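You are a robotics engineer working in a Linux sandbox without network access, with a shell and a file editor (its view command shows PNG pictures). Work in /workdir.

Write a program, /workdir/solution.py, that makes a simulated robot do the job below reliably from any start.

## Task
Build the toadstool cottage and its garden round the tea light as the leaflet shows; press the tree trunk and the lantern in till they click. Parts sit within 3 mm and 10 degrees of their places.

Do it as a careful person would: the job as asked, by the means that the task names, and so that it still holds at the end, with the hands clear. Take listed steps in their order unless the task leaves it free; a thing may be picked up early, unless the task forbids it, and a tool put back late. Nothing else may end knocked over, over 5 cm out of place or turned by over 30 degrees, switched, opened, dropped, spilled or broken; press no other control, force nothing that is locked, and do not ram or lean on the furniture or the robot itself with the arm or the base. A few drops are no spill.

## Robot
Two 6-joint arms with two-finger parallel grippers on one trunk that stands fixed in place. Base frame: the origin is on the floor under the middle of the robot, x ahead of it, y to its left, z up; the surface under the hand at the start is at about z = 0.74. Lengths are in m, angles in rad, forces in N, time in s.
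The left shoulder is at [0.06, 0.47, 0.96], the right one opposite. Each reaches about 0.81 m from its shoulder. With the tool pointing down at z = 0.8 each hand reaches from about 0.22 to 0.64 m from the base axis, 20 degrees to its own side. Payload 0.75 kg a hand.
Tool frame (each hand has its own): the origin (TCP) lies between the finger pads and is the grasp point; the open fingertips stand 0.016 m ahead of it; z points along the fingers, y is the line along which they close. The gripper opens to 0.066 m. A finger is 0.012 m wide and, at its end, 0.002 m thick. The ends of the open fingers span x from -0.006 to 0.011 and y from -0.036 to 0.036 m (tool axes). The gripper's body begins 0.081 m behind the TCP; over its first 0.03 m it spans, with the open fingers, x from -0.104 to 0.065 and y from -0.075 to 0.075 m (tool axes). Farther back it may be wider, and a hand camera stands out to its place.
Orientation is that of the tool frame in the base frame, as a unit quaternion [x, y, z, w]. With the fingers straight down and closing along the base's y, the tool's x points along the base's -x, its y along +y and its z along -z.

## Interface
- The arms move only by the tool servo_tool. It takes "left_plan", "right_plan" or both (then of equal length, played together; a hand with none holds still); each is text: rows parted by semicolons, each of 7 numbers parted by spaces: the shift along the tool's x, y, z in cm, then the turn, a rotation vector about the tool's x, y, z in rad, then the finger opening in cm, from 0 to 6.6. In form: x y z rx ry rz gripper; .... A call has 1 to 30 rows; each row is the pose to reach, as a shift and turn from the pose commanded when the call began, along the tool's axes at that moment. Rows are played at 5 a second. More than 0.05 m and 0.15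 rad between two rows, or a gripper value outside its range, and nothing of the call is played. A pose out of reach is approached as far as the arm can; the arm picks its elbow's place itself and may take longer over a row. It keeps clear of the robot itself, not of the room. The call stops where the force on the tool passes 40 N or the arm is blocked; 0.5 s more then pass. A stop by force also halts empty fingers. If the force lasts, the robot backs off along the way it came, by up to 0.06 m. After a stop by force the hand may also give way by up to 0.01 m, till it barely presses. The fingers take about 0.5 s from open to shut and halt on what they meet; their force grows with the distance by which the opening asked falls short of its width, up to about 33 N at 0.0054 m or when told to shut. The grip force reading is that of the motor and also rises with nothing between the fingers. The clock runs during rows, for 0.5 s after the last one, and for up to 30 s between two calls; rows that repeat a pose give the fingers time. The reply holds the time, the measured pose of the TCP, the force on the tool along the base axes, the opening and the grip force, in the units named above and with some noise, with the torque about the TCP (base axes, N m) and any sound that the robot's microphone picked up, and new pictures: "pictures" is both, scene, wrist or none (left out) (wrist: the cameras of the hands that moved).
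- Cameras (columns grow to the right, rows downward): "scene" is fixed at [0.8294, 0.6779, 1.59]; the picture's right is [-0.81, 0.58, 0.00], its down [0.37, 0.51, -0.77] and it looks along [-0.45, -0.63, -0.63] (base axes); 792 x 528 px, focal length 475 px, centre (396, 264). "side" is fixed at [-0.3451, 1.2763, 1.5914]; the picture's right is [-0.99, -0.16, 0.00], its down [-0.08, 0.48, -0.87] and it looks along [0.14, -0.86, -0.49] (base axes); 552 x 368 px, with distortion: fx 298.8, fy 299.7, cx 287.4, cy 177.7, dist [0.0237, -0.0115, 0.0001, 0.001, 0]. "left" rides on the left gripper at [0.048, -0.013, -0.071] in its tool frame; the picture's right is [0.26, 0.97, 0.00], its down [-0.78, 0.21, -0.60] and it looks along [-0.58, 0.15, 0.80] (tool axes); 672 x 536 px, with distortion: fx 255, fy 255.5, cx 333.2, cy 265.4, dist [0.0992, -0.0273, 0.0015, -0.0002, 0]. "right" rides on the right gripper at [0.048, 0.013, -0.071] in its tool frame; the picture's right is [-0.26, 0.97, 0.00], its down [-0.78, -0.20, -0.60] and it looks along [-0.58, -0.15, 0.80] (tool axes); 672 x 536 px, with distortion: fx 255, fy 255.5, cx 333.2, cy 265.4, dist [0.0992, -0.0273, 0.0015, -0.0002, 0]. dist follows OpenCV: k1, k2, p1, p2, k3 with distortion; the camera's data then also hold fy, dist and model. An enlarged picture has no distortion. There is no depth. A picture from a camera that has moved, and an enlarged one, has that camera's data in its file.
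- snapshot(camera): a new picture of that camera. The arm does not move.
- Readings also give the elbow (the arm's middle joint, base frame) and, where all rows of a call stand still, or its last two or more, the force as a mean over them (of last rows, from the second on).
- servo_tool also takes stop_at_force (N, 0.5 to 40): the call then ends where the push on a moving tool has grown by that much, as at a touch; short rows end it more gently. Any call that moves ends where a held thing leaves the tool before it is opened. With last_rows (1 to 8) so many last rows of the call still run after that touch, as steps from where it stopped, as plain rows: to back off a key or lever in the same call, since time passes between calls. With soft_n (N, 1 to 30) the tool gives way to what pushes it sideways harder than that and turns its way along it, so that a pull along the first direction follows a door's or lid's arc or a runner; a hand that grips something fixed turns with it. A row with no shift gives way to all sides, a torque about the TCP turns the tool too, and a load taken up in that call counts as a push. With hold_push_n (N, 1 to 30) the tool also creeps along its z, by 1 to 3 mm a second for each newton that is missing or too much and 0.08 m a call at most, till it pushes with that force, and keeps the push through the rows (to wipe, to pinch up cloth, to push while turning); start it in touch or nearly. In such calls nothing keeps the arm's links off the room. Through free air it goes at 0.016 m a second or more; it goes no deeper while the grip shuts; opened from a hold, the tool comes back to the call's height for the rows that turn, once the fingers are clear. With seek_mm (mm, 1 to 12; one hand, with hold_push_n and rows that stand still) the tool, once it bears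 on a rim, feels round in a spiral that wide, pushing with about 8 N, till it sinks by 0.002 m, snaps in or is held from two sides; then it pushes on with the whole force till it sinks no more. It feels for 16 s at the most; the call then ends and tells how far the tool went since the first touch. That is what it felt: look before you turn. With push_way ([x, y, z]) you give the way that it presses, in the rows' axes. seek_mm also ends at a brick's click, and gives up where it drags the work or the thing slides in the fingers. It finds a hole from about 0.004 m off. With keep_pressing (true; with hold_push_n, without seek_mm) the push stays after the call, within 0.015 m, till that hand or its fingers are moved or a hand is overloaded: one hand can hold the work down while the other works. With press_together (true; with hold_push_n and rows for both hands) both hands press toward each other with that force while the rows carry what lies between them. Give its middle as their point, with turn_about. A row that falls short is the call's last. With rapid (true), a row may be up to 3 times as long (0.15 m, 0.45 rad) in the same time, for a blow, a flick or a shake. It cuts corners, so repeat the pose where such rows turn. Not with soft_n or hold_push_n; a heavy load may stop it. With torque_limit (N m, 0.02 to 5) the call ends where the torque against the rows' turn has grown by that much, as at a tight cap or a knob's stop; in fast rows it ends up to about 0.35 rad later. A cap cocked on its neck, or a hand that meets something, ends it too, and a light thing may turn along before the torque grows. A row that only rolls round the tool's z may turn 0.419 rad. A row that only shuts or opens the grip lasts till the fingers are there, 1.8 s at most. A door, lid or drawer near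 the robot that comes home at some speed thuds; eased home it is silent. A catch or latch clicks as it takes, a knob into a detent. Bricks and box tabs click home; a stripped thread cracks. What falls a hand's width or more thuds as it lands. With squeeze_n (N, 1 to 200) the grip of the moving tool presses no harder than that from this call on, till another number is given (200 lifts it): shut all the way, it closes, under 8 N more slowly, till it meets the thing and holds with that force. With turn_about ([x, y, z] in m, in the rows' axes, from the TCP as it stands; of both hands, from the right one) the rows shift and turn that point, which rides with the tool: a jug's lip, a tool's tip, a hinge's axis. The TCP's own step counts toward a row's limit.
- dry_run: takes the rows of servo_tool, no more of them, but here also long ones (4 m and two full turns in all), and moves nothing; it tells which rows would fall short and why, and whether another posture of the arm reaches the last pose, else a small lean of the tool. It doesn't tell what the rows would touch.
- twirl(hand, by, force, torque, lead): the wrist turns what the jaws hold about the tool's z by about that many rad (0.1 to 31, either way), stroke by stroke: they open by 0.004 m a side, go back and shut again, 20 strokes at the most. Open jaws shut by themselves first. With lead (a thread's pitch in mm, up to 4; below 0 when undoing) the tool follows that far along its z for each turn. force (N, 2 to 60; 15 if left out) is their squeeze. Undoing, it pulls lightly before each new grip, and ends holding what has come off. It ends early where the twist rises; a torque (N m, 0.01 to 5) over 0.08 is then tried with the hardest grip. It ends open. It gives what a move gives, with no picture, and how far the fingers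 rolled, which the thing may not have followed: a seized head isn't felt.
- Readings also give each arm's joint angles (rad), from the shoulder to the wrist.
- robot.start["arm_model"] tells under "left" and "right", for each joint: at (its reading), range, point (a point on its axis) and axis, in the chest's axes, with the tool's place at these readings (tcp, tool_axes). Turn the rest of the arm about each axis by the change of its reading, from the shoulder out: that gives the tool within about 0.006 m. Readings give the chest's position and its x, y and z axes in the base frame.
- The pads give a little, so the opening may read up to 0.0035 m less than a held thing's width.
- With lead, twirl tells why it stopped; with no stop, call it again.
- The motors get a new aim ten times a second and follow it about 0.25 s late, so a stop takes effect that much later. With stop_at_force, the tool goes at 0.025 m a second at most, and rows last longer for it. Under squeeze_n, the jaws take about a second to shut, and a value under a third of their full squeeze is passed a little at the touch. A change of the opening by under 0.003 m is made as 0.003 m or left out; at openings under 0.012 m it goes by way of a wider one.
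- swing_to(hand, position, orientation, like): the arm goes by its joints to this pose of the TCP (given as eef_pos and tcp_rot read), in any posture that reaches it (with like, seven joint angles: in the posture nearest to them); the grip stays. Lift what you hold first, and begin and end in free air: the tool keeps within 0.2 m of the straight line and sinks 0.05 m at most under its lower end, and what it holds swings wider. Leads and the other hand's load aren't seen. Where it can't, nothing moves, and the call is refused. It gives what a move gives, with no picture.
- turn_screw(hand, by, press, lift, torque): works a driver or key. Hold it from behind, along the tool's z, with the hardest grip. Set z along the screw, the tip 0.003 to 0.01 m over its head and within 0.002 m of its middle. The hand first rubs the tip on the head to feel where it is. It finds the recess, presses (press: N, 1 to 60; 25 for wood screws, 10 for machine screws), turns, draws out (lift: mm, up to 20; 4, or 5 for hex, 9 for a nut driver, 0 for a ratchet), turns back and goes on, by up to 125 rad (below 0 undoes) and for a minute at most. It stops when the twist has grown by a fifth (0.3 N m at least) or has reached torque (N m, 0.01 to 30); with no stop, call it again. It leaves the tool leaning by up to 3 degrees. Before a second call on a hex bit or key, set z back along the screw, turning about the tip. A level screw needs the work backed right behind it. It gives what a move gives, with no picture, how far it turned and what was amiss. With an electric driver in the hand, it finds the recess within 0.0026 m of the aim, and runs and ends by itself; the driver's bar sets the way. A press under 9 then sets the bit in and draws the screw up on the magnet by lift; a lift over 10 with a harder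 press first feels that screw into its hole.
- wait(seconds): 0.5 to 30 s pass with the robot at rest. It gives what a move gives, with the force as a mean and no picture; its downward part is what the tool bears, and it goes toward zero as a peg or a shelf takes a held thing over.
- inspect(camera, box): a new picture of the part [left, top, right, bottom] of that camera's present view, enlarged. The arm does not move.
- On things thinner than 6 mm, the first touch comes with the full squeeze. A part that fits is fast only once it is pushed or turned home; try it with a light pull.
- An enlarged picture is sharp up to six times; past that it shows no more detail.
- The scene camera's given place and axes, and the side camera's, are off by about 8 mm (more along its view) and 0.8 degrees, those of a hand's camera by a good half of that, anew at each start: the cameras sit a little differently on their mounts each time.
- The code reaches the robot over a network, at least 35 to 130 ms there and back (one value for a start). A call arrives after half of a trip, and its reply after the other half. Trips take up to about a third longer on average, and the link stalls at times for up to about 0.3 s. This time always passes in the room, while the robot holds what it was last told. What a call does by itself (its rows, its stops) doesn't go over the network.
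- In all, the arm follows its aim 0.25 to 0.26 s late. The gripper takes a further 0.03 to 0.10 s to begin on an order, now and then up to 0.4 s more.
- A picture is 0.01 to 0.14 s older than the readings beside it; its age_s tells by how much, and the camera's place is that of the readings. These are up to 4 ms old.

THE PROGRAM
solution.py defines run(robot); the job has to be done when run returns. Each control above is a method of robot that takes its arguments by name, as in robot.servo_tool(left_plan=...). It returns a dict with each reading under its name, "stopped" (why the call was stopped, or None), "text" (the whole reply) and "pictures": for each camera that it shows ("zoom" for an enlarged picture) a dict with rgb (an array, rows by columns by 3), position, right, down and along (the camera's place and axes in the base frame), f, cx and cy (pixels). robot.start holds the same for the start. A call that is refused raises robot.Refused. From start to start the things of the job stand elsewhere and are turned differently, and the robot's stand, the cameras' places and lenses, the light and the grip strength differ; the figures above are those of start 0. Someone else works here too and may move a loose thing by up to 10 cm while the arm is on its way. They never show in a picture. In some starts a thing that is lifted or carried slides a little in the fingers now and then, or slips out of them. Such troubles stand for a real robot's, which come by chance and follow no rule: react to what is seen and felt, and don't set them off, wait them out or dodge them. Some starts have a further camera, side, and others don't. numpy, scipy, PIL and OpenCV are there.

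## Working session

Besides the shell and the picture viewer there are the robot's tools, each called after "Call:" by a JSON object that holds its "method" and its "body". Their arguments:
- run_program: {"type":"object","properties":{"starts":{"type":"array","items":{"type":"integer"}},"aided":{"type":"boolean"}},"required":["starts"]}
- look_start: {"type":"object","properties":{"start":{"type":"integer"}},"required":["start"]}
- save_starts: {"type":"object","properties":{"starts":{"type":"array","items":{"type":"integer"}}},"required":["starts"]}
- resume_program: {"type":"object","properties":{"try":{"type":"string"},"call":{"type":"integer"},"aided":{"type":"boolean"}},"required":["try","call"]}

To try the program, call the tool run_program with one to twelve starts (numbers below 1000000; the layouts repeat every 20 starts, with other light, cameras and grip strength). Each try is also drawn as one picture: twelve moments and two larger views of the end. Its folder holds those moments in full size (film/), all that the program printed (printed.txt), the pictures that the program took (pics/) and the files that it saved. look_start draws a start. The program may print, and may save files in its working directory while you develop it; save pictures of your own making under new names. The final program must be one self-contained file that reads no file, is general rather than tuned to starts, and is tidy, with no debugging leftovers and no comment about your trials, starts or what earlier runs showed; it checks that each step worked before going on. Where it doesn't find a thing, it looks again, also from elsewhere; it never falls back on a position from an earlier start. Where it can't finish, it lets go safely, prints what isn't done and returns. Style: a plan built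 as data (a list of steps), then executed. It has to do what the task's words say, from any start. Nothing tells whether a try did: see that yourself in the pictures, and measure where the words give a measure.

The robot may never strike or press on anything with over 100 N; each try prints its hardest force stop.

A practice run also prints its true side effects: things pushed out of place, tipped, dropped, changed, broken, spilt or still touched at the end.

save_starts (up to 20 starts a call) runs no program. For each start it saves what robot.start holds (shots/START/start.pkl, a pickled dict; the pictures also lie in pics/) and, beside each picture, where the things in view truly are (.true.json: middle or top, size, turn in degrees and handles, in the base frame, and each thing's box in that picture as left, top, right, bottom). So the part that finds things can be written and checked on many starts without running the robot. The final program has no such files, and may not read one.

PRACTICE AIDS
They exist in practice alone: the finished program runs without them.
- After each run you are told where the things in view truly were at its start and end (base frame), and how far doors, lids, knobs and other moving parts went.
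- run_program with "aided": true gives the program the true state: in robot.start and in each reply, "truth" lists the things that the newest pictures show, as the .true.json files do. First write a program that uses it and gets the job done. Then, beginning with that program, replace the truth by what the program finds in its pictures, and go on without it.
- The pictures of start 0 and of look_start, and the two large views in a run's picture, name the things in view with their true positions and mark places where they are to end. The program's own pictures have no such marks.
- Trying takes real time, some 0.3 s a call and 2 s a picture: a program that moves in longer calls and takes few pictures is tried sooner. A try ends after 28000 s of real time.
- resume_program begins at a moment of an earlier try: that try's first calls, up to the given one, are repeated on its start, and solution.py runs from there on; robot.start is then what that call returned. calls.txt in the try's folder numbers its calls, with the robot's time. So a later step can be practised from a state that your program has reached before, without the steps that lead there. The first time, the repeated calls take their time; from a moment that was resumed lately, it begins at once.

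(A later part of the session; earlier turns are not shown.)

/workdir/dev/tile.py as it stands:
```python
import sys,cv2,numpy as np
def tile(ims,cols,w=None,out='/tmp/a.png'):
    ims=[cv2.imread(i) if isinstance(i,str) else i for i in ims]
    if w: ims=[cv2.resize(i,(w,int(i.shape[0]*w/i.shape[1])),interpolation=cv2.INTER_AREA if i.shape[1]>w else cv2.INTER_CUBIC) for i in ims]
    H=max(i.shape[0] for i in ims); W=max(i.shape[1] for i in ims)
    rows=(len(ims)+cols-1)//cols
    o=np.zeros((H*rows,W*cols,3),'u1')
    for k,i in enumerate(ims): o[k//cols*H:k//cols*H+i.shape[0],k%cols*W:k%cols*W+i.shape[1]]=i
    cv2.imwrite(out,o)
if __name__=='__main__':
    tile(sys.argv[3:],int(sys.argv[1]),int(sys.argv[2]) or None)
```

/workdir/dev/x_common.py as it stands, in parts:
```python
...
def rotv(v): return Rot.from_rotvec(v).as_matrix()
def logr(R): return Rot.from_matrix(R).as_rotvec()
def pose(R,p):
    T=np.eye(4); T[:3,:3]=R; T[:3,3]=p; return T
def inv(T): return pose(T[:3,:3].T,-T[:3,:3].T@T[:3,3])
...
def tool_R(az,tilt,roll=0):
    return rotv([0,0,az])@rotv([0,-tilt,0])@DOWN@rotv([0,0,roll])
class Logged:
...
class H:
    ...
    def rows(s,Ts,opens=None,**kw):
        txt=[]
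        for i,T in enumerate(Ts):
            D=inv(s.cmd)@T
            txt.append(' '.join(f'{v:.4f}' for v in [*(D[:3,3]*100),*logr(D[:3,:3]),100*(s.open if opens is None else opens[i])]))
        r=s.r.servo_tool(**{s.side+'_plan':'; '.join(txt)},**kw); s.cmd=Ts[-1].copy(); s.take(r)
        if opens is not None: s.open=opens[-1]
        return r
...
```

View /tmp/a.png

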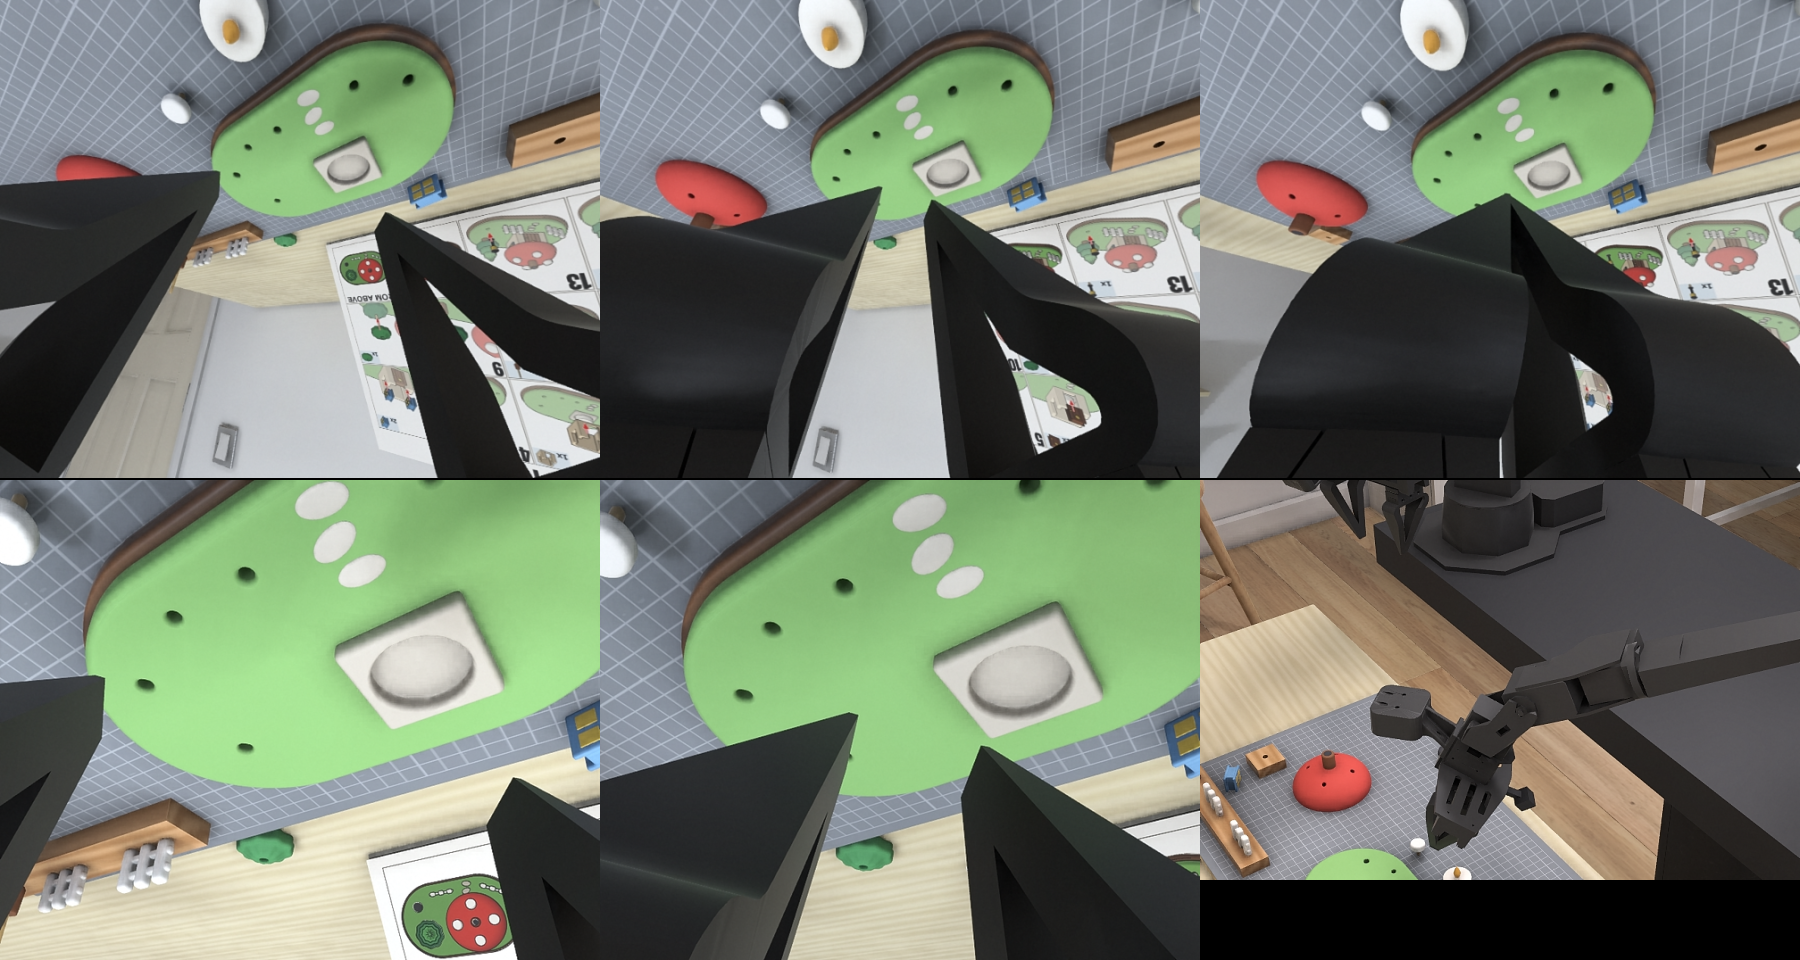

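```bash
cd /workdir; cat > /tmp/k.py <<'EOF'
import sys; sys.path.insert(0,'dev')
from x_common import *
np.set_printoptions(precision=4,suppress=True)
for s in (0,1,7):
  d=pickle.load(open(f'shots/{s}/start.pkl','rb'))
  for side in ('left','right'):
    m=d['arm_model'][side]
    pts=np.array(m['point']); ax=np.array(m['axis']); T=pose(np.array(m['tool_axes']).T,m['tcp'])
    for j in range(7):
        if j==2: continue
        R=rotv(-m['at'][j]*ax[j]/np.linalg.norm(ax[j]))
        for k in range(j+1,7):
            pts[k]=pts[j]+R@(pts[k]-pts[j]); ax[k]=R@ax[k]
        T=pose(R@T[:3,:3],pts[j]+R@(T[:3,3]-pts[j]))
    if s==0: print(side); print(np.hstack([pts,ax])); print(T); print(m['range'])
    else: print(pts[5],T[:3,3])
    p=d['pictures'][side]; Tt=pose(Rot.from_quat(d[side+'_tcp_rot']).as_matrix(),d[side+'_eef_pos'])
    C=inv(Tt)@pose(np.array([p['right'],p['down'],p['along']]).T,p['position']); print('cam',C[:3,3],logr(C[:3,:3]), p['cx'],p['cy'],p['dist'])
EOF
python3 /tmp/k.py
```

```text
left
[[ 0.06    0.47   -0.048   0.      0.     -1.    ]
 [ 0.06    0.47    0.      0.0001  1.      0.    ]
 [ 0.06    0.47    0.      0.      0.      0.    ]
 [ 0.1196  0.47    0.3     0.0001  1.     -0.    ]
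 [ 0.1196  0.47    0.5    -0.     -0.0001 -1.    ]
 [ 0.1196  0.47    0.6     0.0001  1.      0.    ]
 [ 0.1195  0.47    0.7047  0.0001  0.0001 -1.    ]]
[[ 1.      0.0009 -0.0009  0.1194]
 [-0.001   1.     -0.0001  0.47  ]
 [ 0.0009  0.0001  1.      0.7997]
 [ 0.      0.      0.      1.    ]]
[[-3.05433, 3.05433], [-1.81514, 1.22173], [0.0, 0.0], [0.03491, 3.10669], [-3.05433, 3.05433], [-1.8326, 2.19911], [-3.05433, 3.05433]]
cam [ 0.0477 -0.0133 -0.0705] [-0.5435 -0.4193  1.264 ] 333.2 265.4 [ 0.0992 -0.0273  0.0015 -0.0002  0.    ]
right
[[ 0.06   -0.47   -0.0481  0.      0.      1.    ]
 [ 0.06   -0.47    0.      0.0001  1.      0.    ]
 [ 0.06   -0.47    0.      0.      0.      0.    ]
 [ 0.1195 -0.47    0.3     0.0001  1.      0.    ]
 [ 0.1195 -0.47    0.5    -0.0002 -0.      1.    ]
 [ 0.1195 -0.47    0.6     0.0001  1.     -0.    ]
 [ 0.1194 -0.47    0.7047 -0.0001  0.      1.    ]]
[[ 1.     -0.0007 -0.0009  0.1193]
 [ 0.0007  1.      0.     -0.47  ]
 [ 0.0008  0.      1.      0.7997]
 [ 0.      0.      0.      1.    ]]
[[-3.05433, 3.05433], [-1.81514, 1.22173], [0.0, 0.0], [0.03491, 3.10669], [-3.05433, 3.05433], [-1.8326, 2.19911], [-3.05433, 3.05433]]
cam [ 0.0485  0.0133 -0.0705] [-0.4471 -0.5832  1.7597] 333.2 265.4 [ 0.0992 -0.0273  0.0015 -0.0002  0.    ]
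[0.1196 0.4699 0.6   ] [0.1195 0.47   0.7998]
cam [ 0.0477 -0.0133 -0.0706] [-0.5433 -0.4174  1.2631] 333.2 265.4 [ 0.0992 -0.0273  0.0015 -0.0002  0.    ]
[ 0.1195 -0.47    0.6   ] [ 0.1194 -0.47    0.7998]
cam [ 0.0476  0.0128 -0.0692] [-0.4464 -0.5815  1.7595] 333.2 265.4 [ 0.0992 -0.0273  0.0015 -0.0002  0.    ]
[0.1196 0.47   0.6001] [0.1194 0.47   0.7998]
cam [ 0.0484 -0.013  -0.0705] [-0.5426 -0.4182  1.264 ] 333.2 265.4 [ 0.0992 -0.0273  0.0015 -0.0002  0.    ]
[ 0.1195 -0.47    0.5999] [ 0.1193 -0.47    0.7996]
cam [ 0.0479  0.0129 -0.0704] [-0.448  -0.5828  1.7606] 333.2 265.4 [ 0.0992 -0.0273  0.0015 -0.0002  0.    ]
```

```bash
cd /workdir; cat >> dev/x_common.py <<'EOF'
def Ry(a): c,s=np.cos(a),np.sin(a); return np.array([[c,0,s],[0,1,0],[-s,0,c]])
def Rz(a): c,s=np.cos(a),np.sin(a); return np.array([[c,-s,0],[s,c,0],[0,0,1]])
SH={'left':np.array([0.06,0.47,0.96]),'right':np.array([0.06,-0.47,0.96])}
def canon(side,q):
    s=-1 if side=='left' else 1
    return np.array([s*q[0],q[1],q[3],s*q[4],q[5],s*q[6]])
LO=np.array([-3.054,-1.815,0.035,-3.054,-1.833,-3.054]); HI=np.array([3.054,1.222,3.107,3.054,2.199,3.054])
def fk(side,a):
    R=Rz(a[0])@Ry(a[1]); p=SH[side]+R@[0.0595,0,0.3]; R=R@Ry(a[2]); p=p+R@[0,0,0.3]
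    R=R@Rz(a[3])@Ry(a[4])@Rz(a[5]); return pose(R,p+R[:,2]*0.1998)
def ik(side,T,near=None):
    w=T[:3,3]-0.1998*T[:3,2]-SH[side]; a0=np.arctan2(w[1],w[0]); r=np.hypot(w[0],w[1]); d=np.linalg.norm(w)
    L1=np.hypot(0.0595,0.3); b=np.arctan2(0.0595,0.3); c=(d*d-L1*L1-0.09)/(2*L1*0.3)
    if abs(c)>1: return None
    e=np.arccos(c); a2=e+b; a1=np.arctan2(r,w[2])-np.arctan2(0.3*np.sin(e),L1+0.3*np.cos(e))-b
    M=(Rz(a0)@Ry(a1+a2)).T@T[:3,:3]
    a4=np.arccos(np.clip(M[2,2],-1,1)); a3=np.arctan2(M[1,2],M[0,2]); a5=np.arctan2(M[2,1],-M[2,0])
    return np.array([a0,a1,a2,a3,a4,a5])
def jmove(h,a,step=0.1,hold=0,**kw):
    a0=ik(h.side,h.cmd); n=1
    while True:
        Ts=[fk(h.side,a0+(a-a0)*k/n) for k in range(n+1)]
        if max(np.linalg.norm(A[:3,3]-B[:3,3]) for A,B in zip(Ts,Ts[1:]))<0.04 and max(np.linalg.norm(logr(A[:3,:3].T@B[:3,:3])) for A,B in zip(Ts,Ts[1:]))<0.13: break
        n+=1
    Ts=Ts[1:]+[Ts[-1]]*hold
    while len(Ts)>30: h.rows(Ts[:30]); Ts=Ts[30:]
    return h.rows(Ts,**kw)
EOF
cat > /tmp/exp.py <<'EOF'
def run(robot):
    robot=Logged(robot)
    L=H(robot,'left'); R=H(robot,'right')
    rng=np.random.default_rng(int(robot.start['left_eef_pos'][0]*1e4))
    for h,o,sg in ((L,R,1),(R,L,-1)):
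        jmove(o,ik(o.side,pose(tool_R(0,0.1),[0.36,-sg*0.45,1.05])))
        n=0; prev=h.cmd[:3,3]
        while n<22:
            p=np.array([rng.uniform(0.33,0.58),sg*rng.uniform(-0.1,0.36),rng.uniform(0.875,0.96)])
            az=np.arctan2(p[1]-sg*0.47,p[0]-0.06)
            Rr=rotv([*rng.normal(0,0.2,2),0])@tool_R(az,rng.uniform(-0.1,0.6),rng.uniform(-1.6,1.6))
            if Rr[2,2]>-0.78: continue
            a=ik(h.side,pose(Rr,p))
            if a is None or a[2]<0.5 or (a<LO+0.1).any() or (a>HI-0.1).any() or a[4]<0.3: continue
            a0=ik(h.side,h.cmd)
            path=[fk(h.side,a0+(a-a0)*k/10) for k in range(11)]
            if min(T[2,3] for T in path)<0.87: continue
            if max((T@[x,y,-0.09,1])[0] for T in path for x in(-0.11,0.07) for y in (-0.08,0.08))>0.64: continue
            r=jmove(h,a,hold=3,pictures='wrist'); n+=1
            if r['stopped']: print('stopped',r['stopped'])
            robot.inspect(camera=h.side,box=[170,10,500,274])
EOF
cat dev/x_common.py /tmp/exp.py > solution.py
```

```text
(no output)
```

Call:
{"method": "run_program", "body": {"starts": [0,1,2]}}

```text
start 0: the program ran to its end; ended at 144 s after 90 calls; force stops 0; side effects: none; picture: runs/005_start0/film.png
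truly, at the start (base frame, m): electric tea light middle [0.431, 0.011, 0.764], turned -13.0 degrees; cottage wall middle [0.322, 0.289, 0.774], turned 92.0 degrees; brown door panel middle [0.347, 0.223, 0.767], turned 145.0 degrees; blue window panel middle [0.615, 0.068, 0.759], turned 107.0 degrees; blue window panel middle [0.557, -0.28, 0.759], turned -125.0 degrees; red toadstool roof middle [0.463, -0.211, 0.774], turned -133.0 degrees; white roof spot middle [0.558, 0.359, 0.75], turned 164.0 degrees; white roof spot middle [0.422, 0.208, 0.759], turned -104.0 degrees; white roof spot middle [0.44, -0.054, 0.759], turned 47.0 degrees; white roof spot middle [0.507, 0.152, 0.759], turned 63.0 degrees; large tree tier middle [0.419, 0.327, 0.757], turned -116.0 degrees; medium tree tier middle [0.654, -0.129, 0.748], turned 79.0 degrees; small tree tier middle [0.5, 0.255, 0.761], turned -90.0 degrees; white fence middle [0.595, -0.165, 0.771], turned -90.0 degrees; white fence middle [0.595, -0.24, 0.771], turned -90.0 degrees; tree trunk middle [0.595, -0.3, 0.788], turned -90.0 degrees
truly, at the end (base frame, m): electric tea light middle [0.431, 0.011, 0.764], turned -13.0 degrees; cottage wall middle [0.322, 0.289, 0.774], turned 92.0 degrees; brown door panel middle [0.347, 0.223, 0.767], turned 145.0 degrees; blue window panel middle [0.615, 0.068, 0.759], turned 107.0 degrees; blue window panel middle [0.557, -0.28, 0.759], turned -125.0 degrees; red toadstool roof middle [0.463, -0.211, 0.774], turned -133.0 degrees; white roof spot middle [0.558, 0.359, 0.75], turned 164.0 degrees; white roof spot middle [0.422, 0.208, 0.759], turned -104.0 degrees; white roof spot middle [0.44, -0.054, 0.759], turned 47.0 degrees; white roof spot middle [0.507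, 0.152, 0.759], turned 63.0 degrees; large tree tier middle [0.419, 0.327, 0.757], turned -116.0 degrees; medium tree tier middle [0.654, -0.129, 0.748], turned 79.0 degrees; small tree tier middle [0.5, 0.255, 0.761], turned -90.0 degrees; white fence middle [0.595, -0.165, 0.771], turned -90.0 degrees; white fence middle [0.595, -0.24, 0.771], turned -90.0 degrees; tree trunk middle [0.595, -0.3, 0.788], turned -90.0 degrees

start 1: the program ran to its end; ended at 176 s after 90 calls; force stops 0; side effects: none; picture: runs/005_start1/film.png
truly, at the start (base frame, m): electric tea light middle [0.338, -0.346, 0.764], turned 101.0 degrees; cottage wall middle [0.439, 0.088, 0.774], turned -46.0 degrees; brown door panel middle [0.315, -0.272, 0.767], turned -131.0 degrees; blue window panel middle [0.612, 0.102, 0.747], turned 93.0 degrees; blue window panel middle [0.272, 0.038, 0.759], turned 113.0 degrees; red toadstool roof middle [0.45, -0.285, 0.774], turned -78.0 degrees; white roof spot middle [0.335, 0.202, 0.759], turned 109.0 degrees; white roof spot middle [0.311, 0.246, 0.75], turned -59.0 degrees; white roof spot middle [0.338, 0.074, 0.759], turned 131.0 degrees; white roof spot middle [0.387, -0.007, 0.759], turned 114.0 degrees; large tree tier middle [0.47, 0.224, 0.757], turned 100.0 degrees; medium tree tier middle [0.477, -0.45, 0.753], turned 117.0 degrees; small tree tier middle [0.45, 0.155, 0.761], turned -90.0 degrees; white fence middle [0.545, -0.265, 0.771], turned -90.0 degrees; white fence middle [0.545, -0.34, 0.771], turned -90.0 degrees; tree trunk middle [0.545, -0.4, 0.788], turned -90.0 degrees
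truly, at the end (base frame, m): electric tea light middle [0.338, -0.346, 0.764], turned 101.0 degrees; cottage wall middle [0.439, 0.088, 0.774], turned -46.0 degrees; brown door panel middle [0.315, -0.272, 0.767], turned -131.0 degrees; blue window panel middle [0.612, 0.102, 0.747], turned 93.0 degrees; blue window panel middle [0.272, 0.038, 0.759], turned 113.0 degrees; red toadstool roof middle [0.45, -0.285, 0.774], turned -78.0 degrees; white roof spot middle [0.335, 0.202, 0.759], turned 109.0 degrees; white roof spot middle [0.311, 0.246, 0.75], turned -59.0 degrees; white roof spot middle [0.338, 0.074, 0.759], turned 131.0 degrees; white roof spot middle [0.387, -0.007, 0.759], turned 114.0 degrees; large tree tier middle [0.47, 0.224, 0.757], turned 100.0 degrees; medium tree tier middle [0.477, -0.45, 0.753], turned 117.0 degrees; small tree tier middle [0.45, 0.155, 0.761], turned -90.0 degrees; white fence middle [0.545, -0.265, 0.771], turned -90.0 degrees; white fence middle [0.545, -0.34, 0.771], turned -90.0 degrees; tree trunk middle [0.545, -0.4, 0.788], turned -90.0 degrees

start 2: the program ran to its end; ended at 151 s after 90 calls; force stops 0; side effects: none; picture: runs/005_start2/film.png
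truly, at the start (base frame, m): electric tea light middle [0.484, 0.337, 0.764], turned -1.0 degrees; cottage wall middle [0.381, 0.283, 0.774], turned 148.0 degrees; brown door panel middle [0.5, -0.311, 0.767], turned 88.0 degrees; blue window panel middle [0.536, 0.206, 0.759], turned -168.0 degrees; blue window panel middle [0.431, -0.172, 0.759], turned -132.0 degrees; red toadstool roof middle [0.435, -0.076, 0.774], turned 21.0 degrees; white roof spot middle [0.506, 0.267, 0.759], turned -141.0 degrees; white roof spot middle [0.592, 0.161, 0.759], turned -101.0 degrees; white roof spot middle [0.62, 0.328, 0.759], turned -179.0 degrees; white roof spot middle [0.417, 0.02, 0.759], turned -107.0 degrees; large tree tier middle [0.404, 0.2, 0.757], turned 85.0 degrees; medium tree tier middle [0.443, -0.348, 0.754], turned 179.0 degrees; small tree tier middle [0.55, 0.255, 0.761], turned -90.0 degrees; white fence middle [0.645, -0.165, 0.771], turned -90.0 degrees; white fence middle [0.645, -0.24, 0.771], turned -90.0 degrees; tree trunk middle [0.645, -0.3, 0.788], turned -90.0 degrees
truly, at the end (base frame, m): electric tea light middle [0.484, 0.337, 0.764], turned -1.0 degrees; cottage wall middle [0.381, 0.283, 0.774], turned 148.0 degrees; brown door panel middle [0.5, -0.311, 0.767], turned 88.0 degrees; blue window panel middle [0.536, 0.206, 0.759], turned -168.0 degrees; blue window panel middle [0.431, -0.172, 0.759], turned -132.0 degrees; red toadstool roof middle [0.435, -0.076, 0.774], turned 21.0 degrees; white roof spot middle [0.506, 0.267, 0.759], turned -141.0 degrees; white roof spot middle [0.592, 0.161, 0.759], turned -101.0 degrees; white roof spot middle [0.62, 0.328, 0.759], turned -179.0 degrees; white roof spot middle [0.417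, 0.02, 0.759], turned -107.0 degrees; large tree tier middle [0.404, 0.2, 0.757], turned 85.0 degrees; medium tree tier middle [0.443, -0.348, 0.754], turned 179.0 degrees; small tree tier middle [0.55, 0.255, 0.761], turned -90.0 degrees; white fence middle [0.645, -0.165, 0.771], turned -90.0 degrees; white fence middle [0.645, -0.24, 0.771], turned -90.0 degrees; tree trunk middle [0.645, -0.3, 0.788], turned -90.0 degrees
```

```bash
cd /workdir; cat > dev/logs.py <<'EOF'
import pickle, glob, cv2, numpy as np, os
def load(run):
    """list of (n,name,kw,reply) with picture paths attached"""
    out=[]; f=open(f'/workdir/runs/{run}/log.pkl','rb')
    try:
        while 1: out.append(pickle.load(f))
    except EOFError: pass
    files=sorted(glob.glob(f'/workdir/runs/{run}/pics/*.png'))
    groups={}
    for p in files:
        b=os.path.basename(p)[:-4].split('_'); groups.setdefault(int(b[0]),{})[b[1]]=p
    gs=[groups[k] for k in sorted(groups)]; i=0
    for rec in out:
        d=rec[3]
        if d['pictures']:
            while set(gs[i])!=set(d['pictures']): i+=1
            for c in d['pictures']: d['pictures'][c]['path']=gs[i][c]
            i+=1
    return out
def rgb(p):
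    p['rgb']=cv2.imread(p['path'])[:,:,::-1].copy(); return p
EOF
cat > /tmp/t.py <<'EOF'
import sys; sys.path.insert(0,'dev')
from logs import *
from tile import tile
L=load('005_start0')
d=pickle.load(open('shots/0/start.pkl','rb'))
def topdown(p, x0=0.28,x1=0.67,y0=-0.36,y1=0.38,res=0.0005,z=0.749):
    xs=np.arange(x1,x0,-res); ys=np.arange(y1,y0,-res)
    X,Y=np.meshgrid(xs,ys,indexing='ij')
    P=np.stack([X,Y,np.full_like(X,z)],-1)-p['position']
    d=P@p['along']
    u=P@p['right']/d*p['f']+p['cx']; v=P@p['down']/d*p['f']+p['cy']
    return cv2.remap(p['rgb'],u.astype('f4'),v.astype('f4'),cv2.INTER_CUBIC)
im=topdown(d['pictures']['scene'])
g=im.min(2).astype('f4'); g-=cv2.GaussianBlur(g,(0,0),5)
g=np.clip(g,-15,15)
for ax,prof in enumerate((g[80:650,200:800].mean(1),g[350:650,150:1200].mean(0))):
    ps=np.linspace(16,26,1001); s=[abs(np.sum(prof*np.exp(2j*np.pi*np.arange(len(prof))/p))) for p in ps]
    print(ax,ps[np.argmax(s)]*0.5)
tile([im[:,:,::-1]],1)
EOF
python3 /tmp/t.py
```

```text
0 10.025
1 10.055
```

View /tmp/a.png

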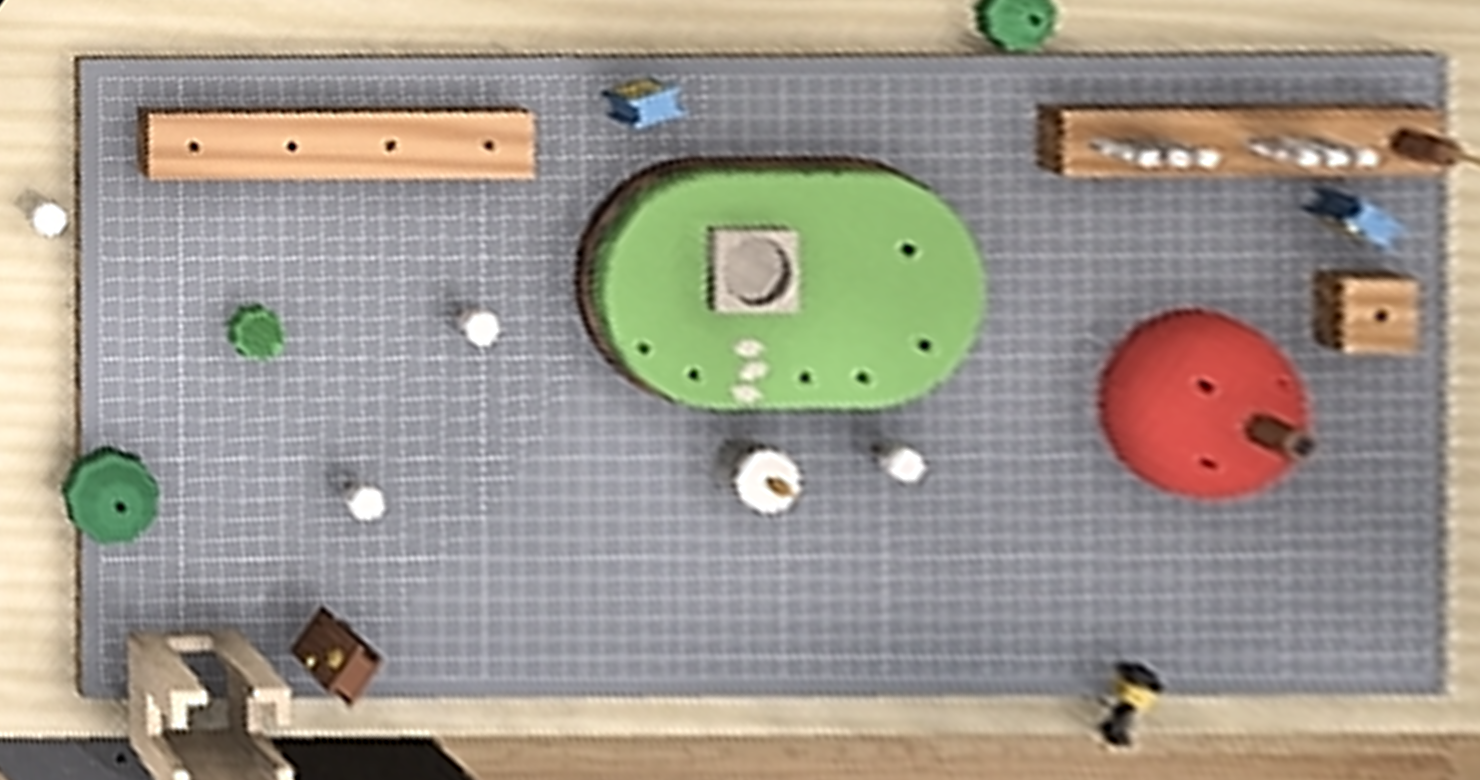

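```bash
cd /workdir; cat > dev/x_grid.py <<'EOF'
import numpy as np, cv2
from x_common import *
MAT_Z=0.749
class View:
    def __init__(s,pic,half=0.5):
        s.rgb=pic['rgb']; s.f=pic['f']; s.fy=pic.get('fy',pic['f']); s.cx=pic['cx']-half; s.cy=pic['cy']-half
        s.dist=np.array(pic['dist']) if pic.get('dist') is not None else None
        U,_,Vt=np.linalg.svd(np.array([pic['right'],pic['down'],pic['along']]).T)
        s.T=pose(U@Vt,pic['position']); s.T0=s.T.copy(); s.h,s.w=s.rgb.shape[:2]
    def pix(s,Pc):
        z=np.maximum(Pc[...,2],1e-4); x=Pc[...,0]/z; y=Pc[...,1]/z
        if s.dist is not None:
            k1,k2,p1,p2,k3=s.dist; r2=x*x+y*y; far=r2>3.2; r2=np.minimum(r2,3.2); k=1+r2*(k1+r2*(k2+r2*k3))
            x,y=x*k+2*p1*x*y+p2*(r2+2*x*x), y*k+p1*(r2+2*y*y)+2*p2*x*y
            x=np.where(far,1e3,x)
        return np.stack([s.f*x+s.cx,s.fy*y+s.cy],-1)
    def project(s,P): return s.pix((P-s.T[:3,3])@s.T[:3,:3])
    def rays(s,uv):
        uv=np.asarray(uv,float).reshape(-1,2)
        if s.dist is not None:
            xy=cv2.undistortPointsIter(uv[:,None],np.array([[s.f,0,s.cx],[0,s.fy,s.cy],[0,0,1]]),s.dist,None,None,(3,30,1e-6))[:,0]
        else: xy=(uv-[s.cx,s.cy])/[s.f,s.fy]
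        return np.c_[xy,np.ones(len(xy))]@s.T[:3,:3].T
    def on_plane(s,uv,z):
        d=s.rays(uv); return s.T[:3,3]+d*((z-s.T[2,3])/d[:,2])[:,None]
def rectify(v,x0,x1,y0,y1,res,z=MAT_Z,img=None):
    nx,ny=int((x1-x0)/res),int((y1-y0)/res)
    X,Y=np.meshgrid(x0+res*np.arange(nx,dtype='f4'),y0+res*np.arange(ny,dtype='f4'),indexing='ij')
    R=v.T[:3,:3].astype('f4'); o=((np.array([0,0,z])-v.T[:3,3])@v.T[:3,:3]).astype('f4')
    uv=v.pix(X[...,None]*R[0]+Y[...,None]*R[1]+o).astype('f4')
    return cv2.remap(v.rgb if img is None else img,uv,None,cv2.INTER_CUBIC),uv
def grid_points(v,box):
    X,Y=np.meshgrid(np.arange(box[0],box[1],0.01),np.arange(box[2],box[3],0.01),indexing='ij')
    P=np.stack([X,Y,np.full_like(X,MAT_Z)],-1).reshape(-1,3); uv=v.project(P)
    sc=np.maximum(np.linalg.norm(v.project(P+[1e-3,0,0])-uv,axis=1),np.linalg.norm(v.project(P+[0,1e-3,0])-uv,axis=1))
    ok=(uv>=0).all(1)&(uv[:,0]<v.w)&(uv[:,1]<v.h)&(sc>0.6)
    if ok.sum()<4: return None
    lo,hi=P[ok].min(0)-0.01,P[ok].max(0)+0.01; res=0.0004
    g=v.rgb.astype('f4'); s=np.median(sc[ok])*0.4
    if s>1.5: g=cv2.GaussianBlur(g,(0,0),0.35*s)
    im,uv=rectify(v,lo[0],hi[0],lo[1],hi[1],res,img=g)
    inside=(uv[...,0]>2)&(uv[...,0]<v.w-3)&(uv[...,1]>2)&(uv[...,1]<v.h-3)
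    inside=cv2.erode(inside.astype('u1'),np.ones((9,9)))>0
    out=[]
    for ax in (0,1):
        a=im if ax==0 else im.transpose(1,0,2); ins=inside if ax==0 else inside.T; U=uv if ax==0 else uv.transpose(1,0,2)
        a=cv2.GaussianBlur(np.ascontiguousarray(a),(0,0),sigmaX=2.2,sigmaY=1.0)[:,::5]; ins=ins[:,::5]; U=U[:,::5]
        l=np.log(a.sum(2).clip(30)); k=6
        c,p,n=l[k:-k],l[:-2*k],l[2*k:]
        d2=2*c-l[k-2:-k-2]-l[k+2:-k+2]
        ht=c-np.maximum(p,n); side=a[:-2*k]+a[2*k:]
        ok=(ht>0.025)&(abs(p-n)<ht*0.8)&ins[k:-k]&(side[...,2]>side[...,0]*0.97)&(side[...,2]>side[...,1]*0.95)&(side[...,2]<side[...,0]*1.6)&(side.sum(2)>300)
        ok[1:-1]&=(d2[1:-1]>d2[:-2])&(d2[1:-1]>=d2[2:]); ok[0]=ok[-1]=False
        i,j=np.nonzero(ok); m,q,r=d2[i-1,j],d2[i,j],d2[i+1,j]
        sub=0.5*(m-r)/(m-2*q+r-1e-9)
        A=lo[ax]+res*(i+k+sub); B=lo[1-ax]+res*5*j
        t=U[i+k,np.minimum(j+1,U.shape[1]-1)]-U[i+k,np.maximum(j-1,0)]; e=U[i+k+1,j]-U[i+k,j]
        pxmm=abs(t[:,0]*e[:,1]-t[:,1]*e[:,0])/(np.linalg.norm(t,axis=1)+1e-9)/0.4
        o=np.c_[A,B] if ax==0 else np.c_[B,A]
        out.append(np.c_[o,np.full(len(A),ax),pxmm,ht[i,j]][pxmm>0.55])
    return np.vstack(out)
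def grid_fit(v,box,sig_rot=0.06,sig_pos=0.01):
    G=grid_points(v,box)
    if G is None or len(G)<60: return None
    if len(G)>5000: G=G[np.random.default_rng(0).choice(len(G),5000,replace=False)]
    D=np.c_[G[:,:2],np.full(len(G),MAT_Z)]-v.T[:3,3]; ax=G[:,2].astype(int); n=np.arange(len(G))
    sig=np.hypot(0.00006,0.0002/G[:,3])
    cell=np.floor(G[:,:2]/0.03).astype(int); keys,inv_=np.unique(cell,axis=0,return_inverse=True); inv_=inv_.ravel()
    ph=np.exp(2j*np.pi*G[n,ax]/0.01); S=np.zeros((len(keys),2),complex); np.add.at(S,(inv_,ax),ph*np.minimum(G[:,3],1.5))
    best=None
    for seed in np.argsort(-abs(S).min(1))[:4]:
        R=np.eye(3); c=v.T[:3,3].copy(); c[:2]-=np.angle(S[seed])/(2*np.pi)*0.01; c0=c.copy()
        use=inv_==seed; W=np.diag([1/sig_rot**2]*3+[1/0.02**2]*2+[1/sig_pos**2])
        for it in range(14):
            d=D@R.T; t=(MAT_Z-c[2])/d[:,2]; Q=d*t[:,None]; x=c[ax]+Q[n,ax]
            r=x-np.round(x/0.01)*0.01
            g=np.zeros((len(G),3)); g[n,ax]=1; g[:,2]=-d[n,ax]/d[:,2]
            J=np.c_[np.cross(Q,g),g]
            spread=max(0.0012*0.55**it,0) if it<4 else 0
            if it: 
                pv=np.einsum('ij,jk,ik->i',J,C,J); use=pv<0.0006**2
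            else: pv=0
            s2=sig**2+spread**2+4*pv
            w=use/sig**2/(1+r*r/(4*s2))**2
            Hs=J.T@(J*w[:,None])*0.2; C=np.linalg.inv(Hs+W)
            dx=-C@(0.2*J.T@(w*r)+W@np.r_[logr(R),c-c0]); R=rotv(dx[:3])@R; c=c+dx[3:]
            if it>4 and abs(dx[3:]).max()<3e-6: break
        inl=abs(r)<2.5*sig+1e-4; score=min(inl[ax==0].sum(),inl[ax==1].sum())+0.2*inl.sum()
        if best is None or score>best[0]: best=(score,R,c,Hs,inl.mean(),np.sqrt(np.mean(r[inl]**2)),x,inl)
        if inl.mean()>0.7: break
    score,R,c,Hs,frac,rms,x,inl=best
    sh=np.round((v.T[:2,3]-c[:2])/0.01); c[:2]+=sh*0.01
    line=np.round(x/0.01+sh[ax]).astype(int)
    major=np.array([[np.mean((G[:,4]/np.median(G[:,4]))[inl&(ax==a)&(line%5==k)]) if (inl&(ax==a)&(line%5==k)).sum()>3 else np.nan for k in range(5)] for a in (0,1)])
    return dict(T=pose(R@v.T[:3,:3],c),H=Hs,frac=frac,rms=rms,n=int(inl.sum()),major=major)
EOF
cat > /tmp/t.py <<'EOF'
import sys; sys.path.insert(0,'dev')
from logs import *
from x_grid import *
np.set_printoptions(precision=2,suppress=True,linewidth=200)
L=load('005_start0')
for n,name,kw,d,dt in L[1:30]:
    for c,p in d['pictures'].items():
        v=View(rgb(p)); t=time.time(); g=grid_fit(v,(0.29,0.67,-0.37,0.37)); t=time.time()-t
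        if g is None: print(n,c,None); continue
        print(n,c,'%.2f %.2f %4d %.3f'%(t,g['frac'],g['n'],g['rms']*1e3),(g['T'][:3,3]-v.T[:3,3])*1e3,np.degrees(logr(g['T'][:3,:3]@v.T[:3,:3].T)),g['major'].argmax(1),g['major'][0])
EOF
python3 /tmp/t.py
```

```text
2 left 0.23 0.98 3184 0.212 [ 0.35 -2.73 -2.12] [ 1.22 -2.59 -2.24] [4 0] [0.97 0.95 0.97 0.98 1.32]
3 zoom 0.11 0.99 4950 0.137 [ 0.44 -2.7  -2.09] [ 1.22 -2.57 -2.24] [4 0] [0.98 0.97 0.98 0.98 1.29]
4 left 0.22 0.98 4905 0.125 [ 4.41  2.12 -5.47] [ 3.28 -1.32 -1.97] [4 0] [0.99 0.96 0.99 0.99 1.36]
5 zoom 0.10 0.99 3453 0.108 [ 4.67  2.05 -5.3 ] [ 3.31 -1.25 -1.98] [4 0] [0.99 0.97 0.96 0.98 1.24]
6 left 0.10 0.99 2630 0.106 [-3.64  3.09 -5.44] [ 2.77 -1.71 -1.92] [3 0] [0.99 0.97 1.   1.32 1.  ]
7 zoom 0.04 0.99 1842 0.093 [-3.03  3.39 -5.06] [ 2.71 -1.52 -1.93] [3 0] [1.01 0.96 0.99 1.24 0.99]
8 left 0.16 0.98 3984 0.146 [ 1.68  0.   -5.09] [ 2.   -2.77 -0.87] [4 0] [0.99 0.96 0.94 0.96 1.35]
9 zoom 0.07 0.99 1523 0.110 [ 1.88 -0.24 -4.98] [ 2.06 -2.72 -0.87] [4 0] [0.98 0.97 1.01 1.02 1.28]
10 left 0.06 0.99 1459 0.106 [ 4.41  1.22 -2.03] [ 1.39 -2.16 -2.05] [4 0] [1.04 1.01 0.98 0.99 1.4 ]
11 zoom 0.04 0.99  562 0.081 [-4.98  1.92 -1.39] [ 1.24 -1.94 -2.13] [3 0] [1.   1.   1.02 1.27 1.  ]
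12 left 0.24 0.98 4897 0.168 [ 2.81  2.46 -4.51] [ 1.85 -3.02 -1.45] [4 0] [0.95 0.96 0.94 0.97 1.31]
13 zoom 0.09 1.00 4986 0.102 [ 2.91  2.12 -4.67] [ 1.94 -3.01 -1.44] [4 0] [1.   1.   0.99 1.   1.28]
14 left 0.12 0.99 4131 0.113 [-4.99  3.68 -5.32] [ 1.36 -2.26 -1.66] [3 0] [1.   0.98 1.   1.37 1.01]
15 zoom 0.06 0.99 2525 0.095 [ 4.89  4.3  -5.35] [ 1.23 -2.26 -1.72] [4 0] [1.   1.   0.98 1.   1.28]
16 left 0.18 0.98 2459 0.133 [ 2.54 -0.87 -3.81] [ 2.66 -2.15 -1.82] [4 0] [0.97 0.98 0.97 0.93 1.32]
17 zoom 0.05 0.99 1453 0.103 [ 2.49 -0.96 -3.68] [ 2.73 -2.17 -1.83] [4 0] [0.93 1.   1.01 0.98 1.22]
18 left 0.16 0.98 4905 0.173 [-0.1  -0.88 -8.02] [ 1.52 -2.37 -0.59] [4 0] [1.   0.97 0.97 0.98 1.32]
19 zoom 0.11 0.99 4541 0.095 [-0.02 -0.76 -8.41] [ 1.45 -2.36 -0.6 ] [4 0] [0.98 0.97 0.98 0.99 1.24]
20 left 0.24 0.99 4435 0.122 [ 4.42  0.94 -4.44] [ 2.75 -1.75 -2.29] [4 0] [1.01 0.99 0.97 0.98 1.33]
21 zoom 0.08 1.00 2915 0.096 [ 4.47  0.59 -4.43] [ 2.84 -1.74 -2.28] [4 0] [1.   0.98 0.96 0.96 1.27]
22 left 0.22 0.98 4892 0.128 [ 3.36  1.12 -4.14] [ 2.71 -1.75 -2.48] [4 0] [0.96 0.94 0.94 0.98 1.32]
23 zoom 0.14 0.99 4700 0.101 [ 3.57  1.15 -4.27] [ 2.7  -1.73 -2.52] [4 0] [0.98 0.99 0.98 0.97 1.26]
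24 left 0.15 0.99 4048 0.154 [-4.32  2.35 -3.75] [ 1.74 -1.65 -2.63] [3 0] [0.96 0.96 0.95 1.32 0.97]
25 zoom 0.08 0.99 3579 0.103 [-4.32  2.36 -4.  ] [ 1.73 -1.67 -2.62] [3 0] [0.99 0.97 0.98 1.28 1.  ]
26 left 0.21 0.99 4944 0.151 [ 3.58  1.52 -6.52] [ 2.6  -2.28 -0.88] [4 0] [1.02 0.99 0.98 0.99 1.37]
27 zoom 0.10 0.99 3775 0.098 [ 3.98  1.62 -6.58] [ 2.59 -2.2  -0.89] [4 0] [0.99 0.99 0.97 0.98 1.26]
28 left 0.10 0.97  489 0.093 [-4.53 -0.56 -2.13] [ 1.89 -2.26 -1.8 ] [3 0] [1.01 0.98 0.95 1.38 1.03]
29 zoom 0.04 0.98  512 0.077 [-4.43 -0.63 -2.01] [ 1.92 -2.22 -1.79] [3 0] [1.   1.   0.99 1.29 1.01]
```

```bash
cd /workdir; cat > /tmp/t.py <<'EOF'
import sys; sys.path.insert(0,'dev')
from logs import *
from x_grid import *
from scipy.optimize import least_squares
np.set_printoptions(precision=3,suppress=True,linewidth=200)
off={0:(0,0),1:(-0.05,-0.1),2:(0.05,0)}
for st in (0,1,2):
  L=load(f'005_start{st}'); ox,oy=off[st]; box=(0.29+ox,0.67+ox,-0.37+oy,0.37+oy); recs=[]
  for n,name,kw,d,dt in L[1:]:
    if name=='servo_tool': last=d; lastkw=kw
    for c,p in d['pictures'].items():
        v=View(rgb(p)); g=grid_fit(v,box)
        if g is None or g['frac']<0.8: print('fail',n,c,g and g['frac']); continue
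        side='left' if 'left_plan' in lastkw else 'right'
        m=np.nan_to_num(g['major']).argmax(1); sh=(np.array([4,0])-m+2)%5-2
        v.T=g['T']; v.T[:2,3]+=sh*0.01
        G=grid_points(v,box); G=G[np.random.default_rng(0).permutation(len(G))[:1500]]
        uv=v.project(np.c_[G[:,:2],np.full(len(G),MAT_Z)]); del p['rgb']; v.rgb=None
        recs.append(dict(n=n,cam=c,side=side,v=v,G=G,uv=uv,read=last,p=p))
  pickle.dump(recs,open(f'/tmp/recs{st}.pkl','wb'))
  for cam in ('left','right','zoom'):
    rs=[r for r in recs if r['cam']==cam]
    allG=np.vstack([r['G'] for r in rs])
    for a in (0,1):
        x=allG[allG[:,2]==a,a]; k=np.round(x/0.01); r=(x-k*0.01)*1e3
        if st==0 and cam=='zoom': print(cam,a,[(int(i),round(float(np.median(r[k==i])),2)) for i in np.unique(k) if (k==i).sum()>30])
EOF
python3 /tmp/t.py
```

```text
zoom 0 [(33, -0.03), (34, 0.14), (35, -0.02), (36, -0.02), (37, -0.02), (38, -0.02), (39, 0.15), (40, -0.02), (41, -0.01), (42, -0.01), (43, -0.01), (44, 0.16), (45, -0.02), (46, -0.02), (47, -0.02), (48, -0.02), (49, 0.15), (50, -0.01), (51, -0.01), (52, -0.01), (53, -0.01), (54, 0.16), (55, -0.01), (56, -0.01), (57, -0.0), (58, -0.01), (59, 0.17), (60, -0.0), (61, -0.0), (62, -0.0), (63, -0.01), (64, -3.74)]
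zoom 1 [(-32, -0.03), (-31, 0.01), (-30, 0.04), (-29, 0.04), (-28, 0.03), (-27, 0.01), (-26, -0.01), (-25, 0.13), (-24, -0.07), (-23, -0.11), (-22, -0.14), (-21, -0.18), (-20, 0.09), (-19, -0.19), (-18, -0.16), (-17, -0.12), (-16, -0.07), (-15, 0.06), (-14, 0.03), (-13, 0.05), (-12, 0.06), (-11, 0.05), (-10, 0.13), (-9, -0.0), (-8, -0.03), (-7, -0.06), (-6, -0.1), (-5, 0.15), (-4, -0.17), (-3, -0.18), (-2, -0.17), (-1, -0.14), (0, 0.1), (1, -0.03), (2, 0.01), (3, 0.05), (4, 0.07), (5, 0.13), (6, 0.08), (7, 0.06), (8, 0.03), (9, -0.0), (10, 0.2), (11, -0.05), (12, -0.08), (13, -0.12), (14, -0.15), (15, 0.13), (16, -0.12), (17, -0.09), (18, -0.04), (19, 0.01), (20, 0.09), (21, 0.07), (22, 0.08), (23, 0.07), (24, 0.05), (25, 0.16), (26, -0.0), (27, -0.02), (28, -0.05), (29, -0.07), (30, 0.23), (31, -0.08), (32, -0.06), (33, -0.04), (34, 0.0)]
fail 32 left None
fail 33 zoom None
```

```bash
cd /workdir; cat > /tmp/t.py <<'EOF'
import sys; sys.path.insert(0,'dev')
from logs import *
from x_grid import *
import copy
np.set_printoptions(precision=3,suppress=True,linewidth=200)
off={0:(0,0),1:(-0.05,-0.1),2:(0.05,0)}
tab=np.zeros((2,80))
R=[pickle.load(open(f'/tmp/recs{st}.pkl','rb')) for st in range(3)]
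def resid(r,st,intr,dT=np.zeros(6)):
    v=copy.copy(r['v']); k=v.f/255 
    if r['cam']!='zoom':
        v.f=v.f*(1+intr[0]); v.fy=v.fy*(1+intr[0]+intr[1]); v.cx+=intr[2]*255; v.cy+=intr[3]*255; v.dist=v.dist+[intr[4],intr[5],0,0,0]
    else:
        v.f=v.f*(1+intr[0]); v.fy=v.fy*(1+intr[0]+intr[1]); v.cx+=intr[2]*v.f; v.cy+=intr[3]*v.f
    v.T=pose(rotv(dT[:3])@v.T[:3,:3],v.T[:3,3]+dT[3:])
    P=v.on_plane(r['uv'],MAT_Z)[:,:2]-off[st]; ax=r['G'][:,2].astype(int); x=P[np.arange(len(P)),ax]; k=np.round(x/0.01).astype(int)
    idx=np.clip(k+np.where(ax==0,0,40),0,79)
    return x-k*0.01-tab[ax,idx],ax,idx,v.T
I={(st,s,z):np.zeros(6) for st in range(3) for s in('left','right') for z in(0,1)}
for it in range(8):
    acc=np.zeros((2,80,2))
    for key in I:
        st,s,z=key; rs=[r for r in R[st] if r['side']==s and (r['cam']=='zoom')==z]
        Hs=np.eye(6)*1e-3; b=np.zeros(6); keep=[]
        for r in rs:
            e,ax,idx,_=resid(r,st,I[key]); sig=np.hypot(0.00003,0.0001/r['G'][:,3]); w=1/sig**2/(1+e*e/(3*sig)**2)**2
            Jp=np.array([(resid(r,st,I[key],np.eye(6)[k]*1e-6)[0]-e)/1e-6 for k in range(6)]).T.clip(-5,5)
            Ji=np.array([(resid(r,st,I[key]+np.eye(6)[k]*1e-6)[0]-e)/1e-6 for k in range(6)]).T.clip(-5,5)
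            A=np.linalg.inv(Jp.T@(Jp*w[:,None])); B=Jp.T@(Ji*w[:,None]); gp=Jp.T@(w*e)
            Hs+=Ji.T@(Ji*w[:,None])-B.T@A@B; b+=Ji.T@(w*e)-B.T@A@gp; keep.append((r,A,B,gp,w))
        di=-np.linalg.solve(Hs,b) if it>2 else np.zeros(6); I[key]+=di; es=[]
        for r,A,B,gp,w in keep:
            e,ax,idx,T=resid(r,st,I[key],-A@(gp+B@di)); r['v'].T=T
            np.add.at(acc,(ax,idx,0),w*e); np.add.at(acc,(ax,idx,1),w); es.append(e*r['G'][:,3])
        if it==7: print(key,I[key]*[1,1,255,255,1,1],'px',1.48*np.median(abs(np.concatenate(es)))*1e3, rs[0]['v'].f,rs[0]['v'].dist)
    tab+=acc[...,0]/(acc[...,1]+1e9)
print(np.round(tab[0,32:65]*1e3,2)); print(np.round(tab[1,6:75]*1e3,2))
pickle.dump((R,I,tab),open('/tmp/ba.pkl','wb'))
EOF
python3 /tmp/t.py
```

```text
(0, 'left', 0) [ 0.    -0.     0.157  0.155  0.    -0.   ] px 0.0464549690538584 255.0 [ 0.099 -0.027  0.002 -0.     0.   ]
(0, 'left', 1) [0.    0.001 0.054 0.247 0.    0.   ] px 0.019657789931495164 537.4 None
(0, 'right', 0) [ 0.     0.     0.181  0.15   0.    -0.   ] px 0.06975950370656515 255.0 [ 0.099 -0.027  0.002 -0.     0.   ]
(0, 'right', 1) [0.    0.001 0.051 0.236 0.    0.   ] px 0.022559195714486006 537.4 None
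(1, 'left', 0) [ 0.    -0.     0.158  0.166  0.    -0.   ] px 0.05918603174764031 255.0 [ 0.099 -0.027  0.002 -0.     0.   ]
(1, 'left', 1) [0.    0.001 0.052 0.263 0.    0.   ] px 0.020210550728231788 537.4 None
(1, 'right', 0) [ 0.    -0.     0.158  0.264  0.    -0.   ] px 0.0567702100339914 255.0 [ 0.099 -0.027  0.002 -0.     0.   ]
(1, 'right', 1) [0.    0.001 0.052 0.223 0.    0.   ] px 0.02188356482283476 537.4 None
(2, 'left', 0) [ 0.    -0.     0.121  0.225 -0.     0.   ] px 0.18970313501673097 255.0 [ 0.099 -0.027  0.002 -0.     0.   ]
(2, 'left', 1) [0.    0.001 0.091 0.242 0.    0.   ] px 0.07634603814846225 537.4 None
(2, 'right', 0) [ 0.    -0.     0.15   0.236  0.    -0.   ] px 0.11122910898557099 255.0 [ 0.099 -0.027  0.002 -0.     0.   ]
(2, 'right', 1) [0.    0.001 0.063 0.289 0.    0.   ] px 0.041816503060749244 537.4 None
[-0.19 -0.02  0.14 -0.03 -0.03 -0.03 -0.03  0.14 -0.02 -0.02 -0.02 -0.02  0.15 -0.02 -0.02 -0.02 -0.01  0.16 -0.01 -0.01 -0.01 -0.01  0.16 -0.01 -0.01 -0.   -0.    0.17 -0.   -0.   -0.   -0.01 -0.02]
[ 0.03  0.07 -0.01  0.03  0.08  0.07  0.06  0.03 -0.01  0.15 -0.08 -0.11 -0.15 -0.18  0.1  -0.18 -0.15 -0.1  -0.05  0.08  0.04  0.07  0.08  0.07  0.16  0.01 -0.02 -0.06 -0.09  0.16 -0.16 -0.18 -0.17
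 -0.14  0.1  -0.03  0.02  0.06  0.09  0.14  0.09  0.06  0.03 -0.01  0.18 -0.07 -0.11 -0.14 -0.15  0.13 -0.12 -0.07 -0.01  0.04  0.12  0.11  0.12  0.11  0.08  0.2   0.02 -0.02 -0.05 -0.09  0.2  -0.13
 -0.11 -0.09 -0.05]
```

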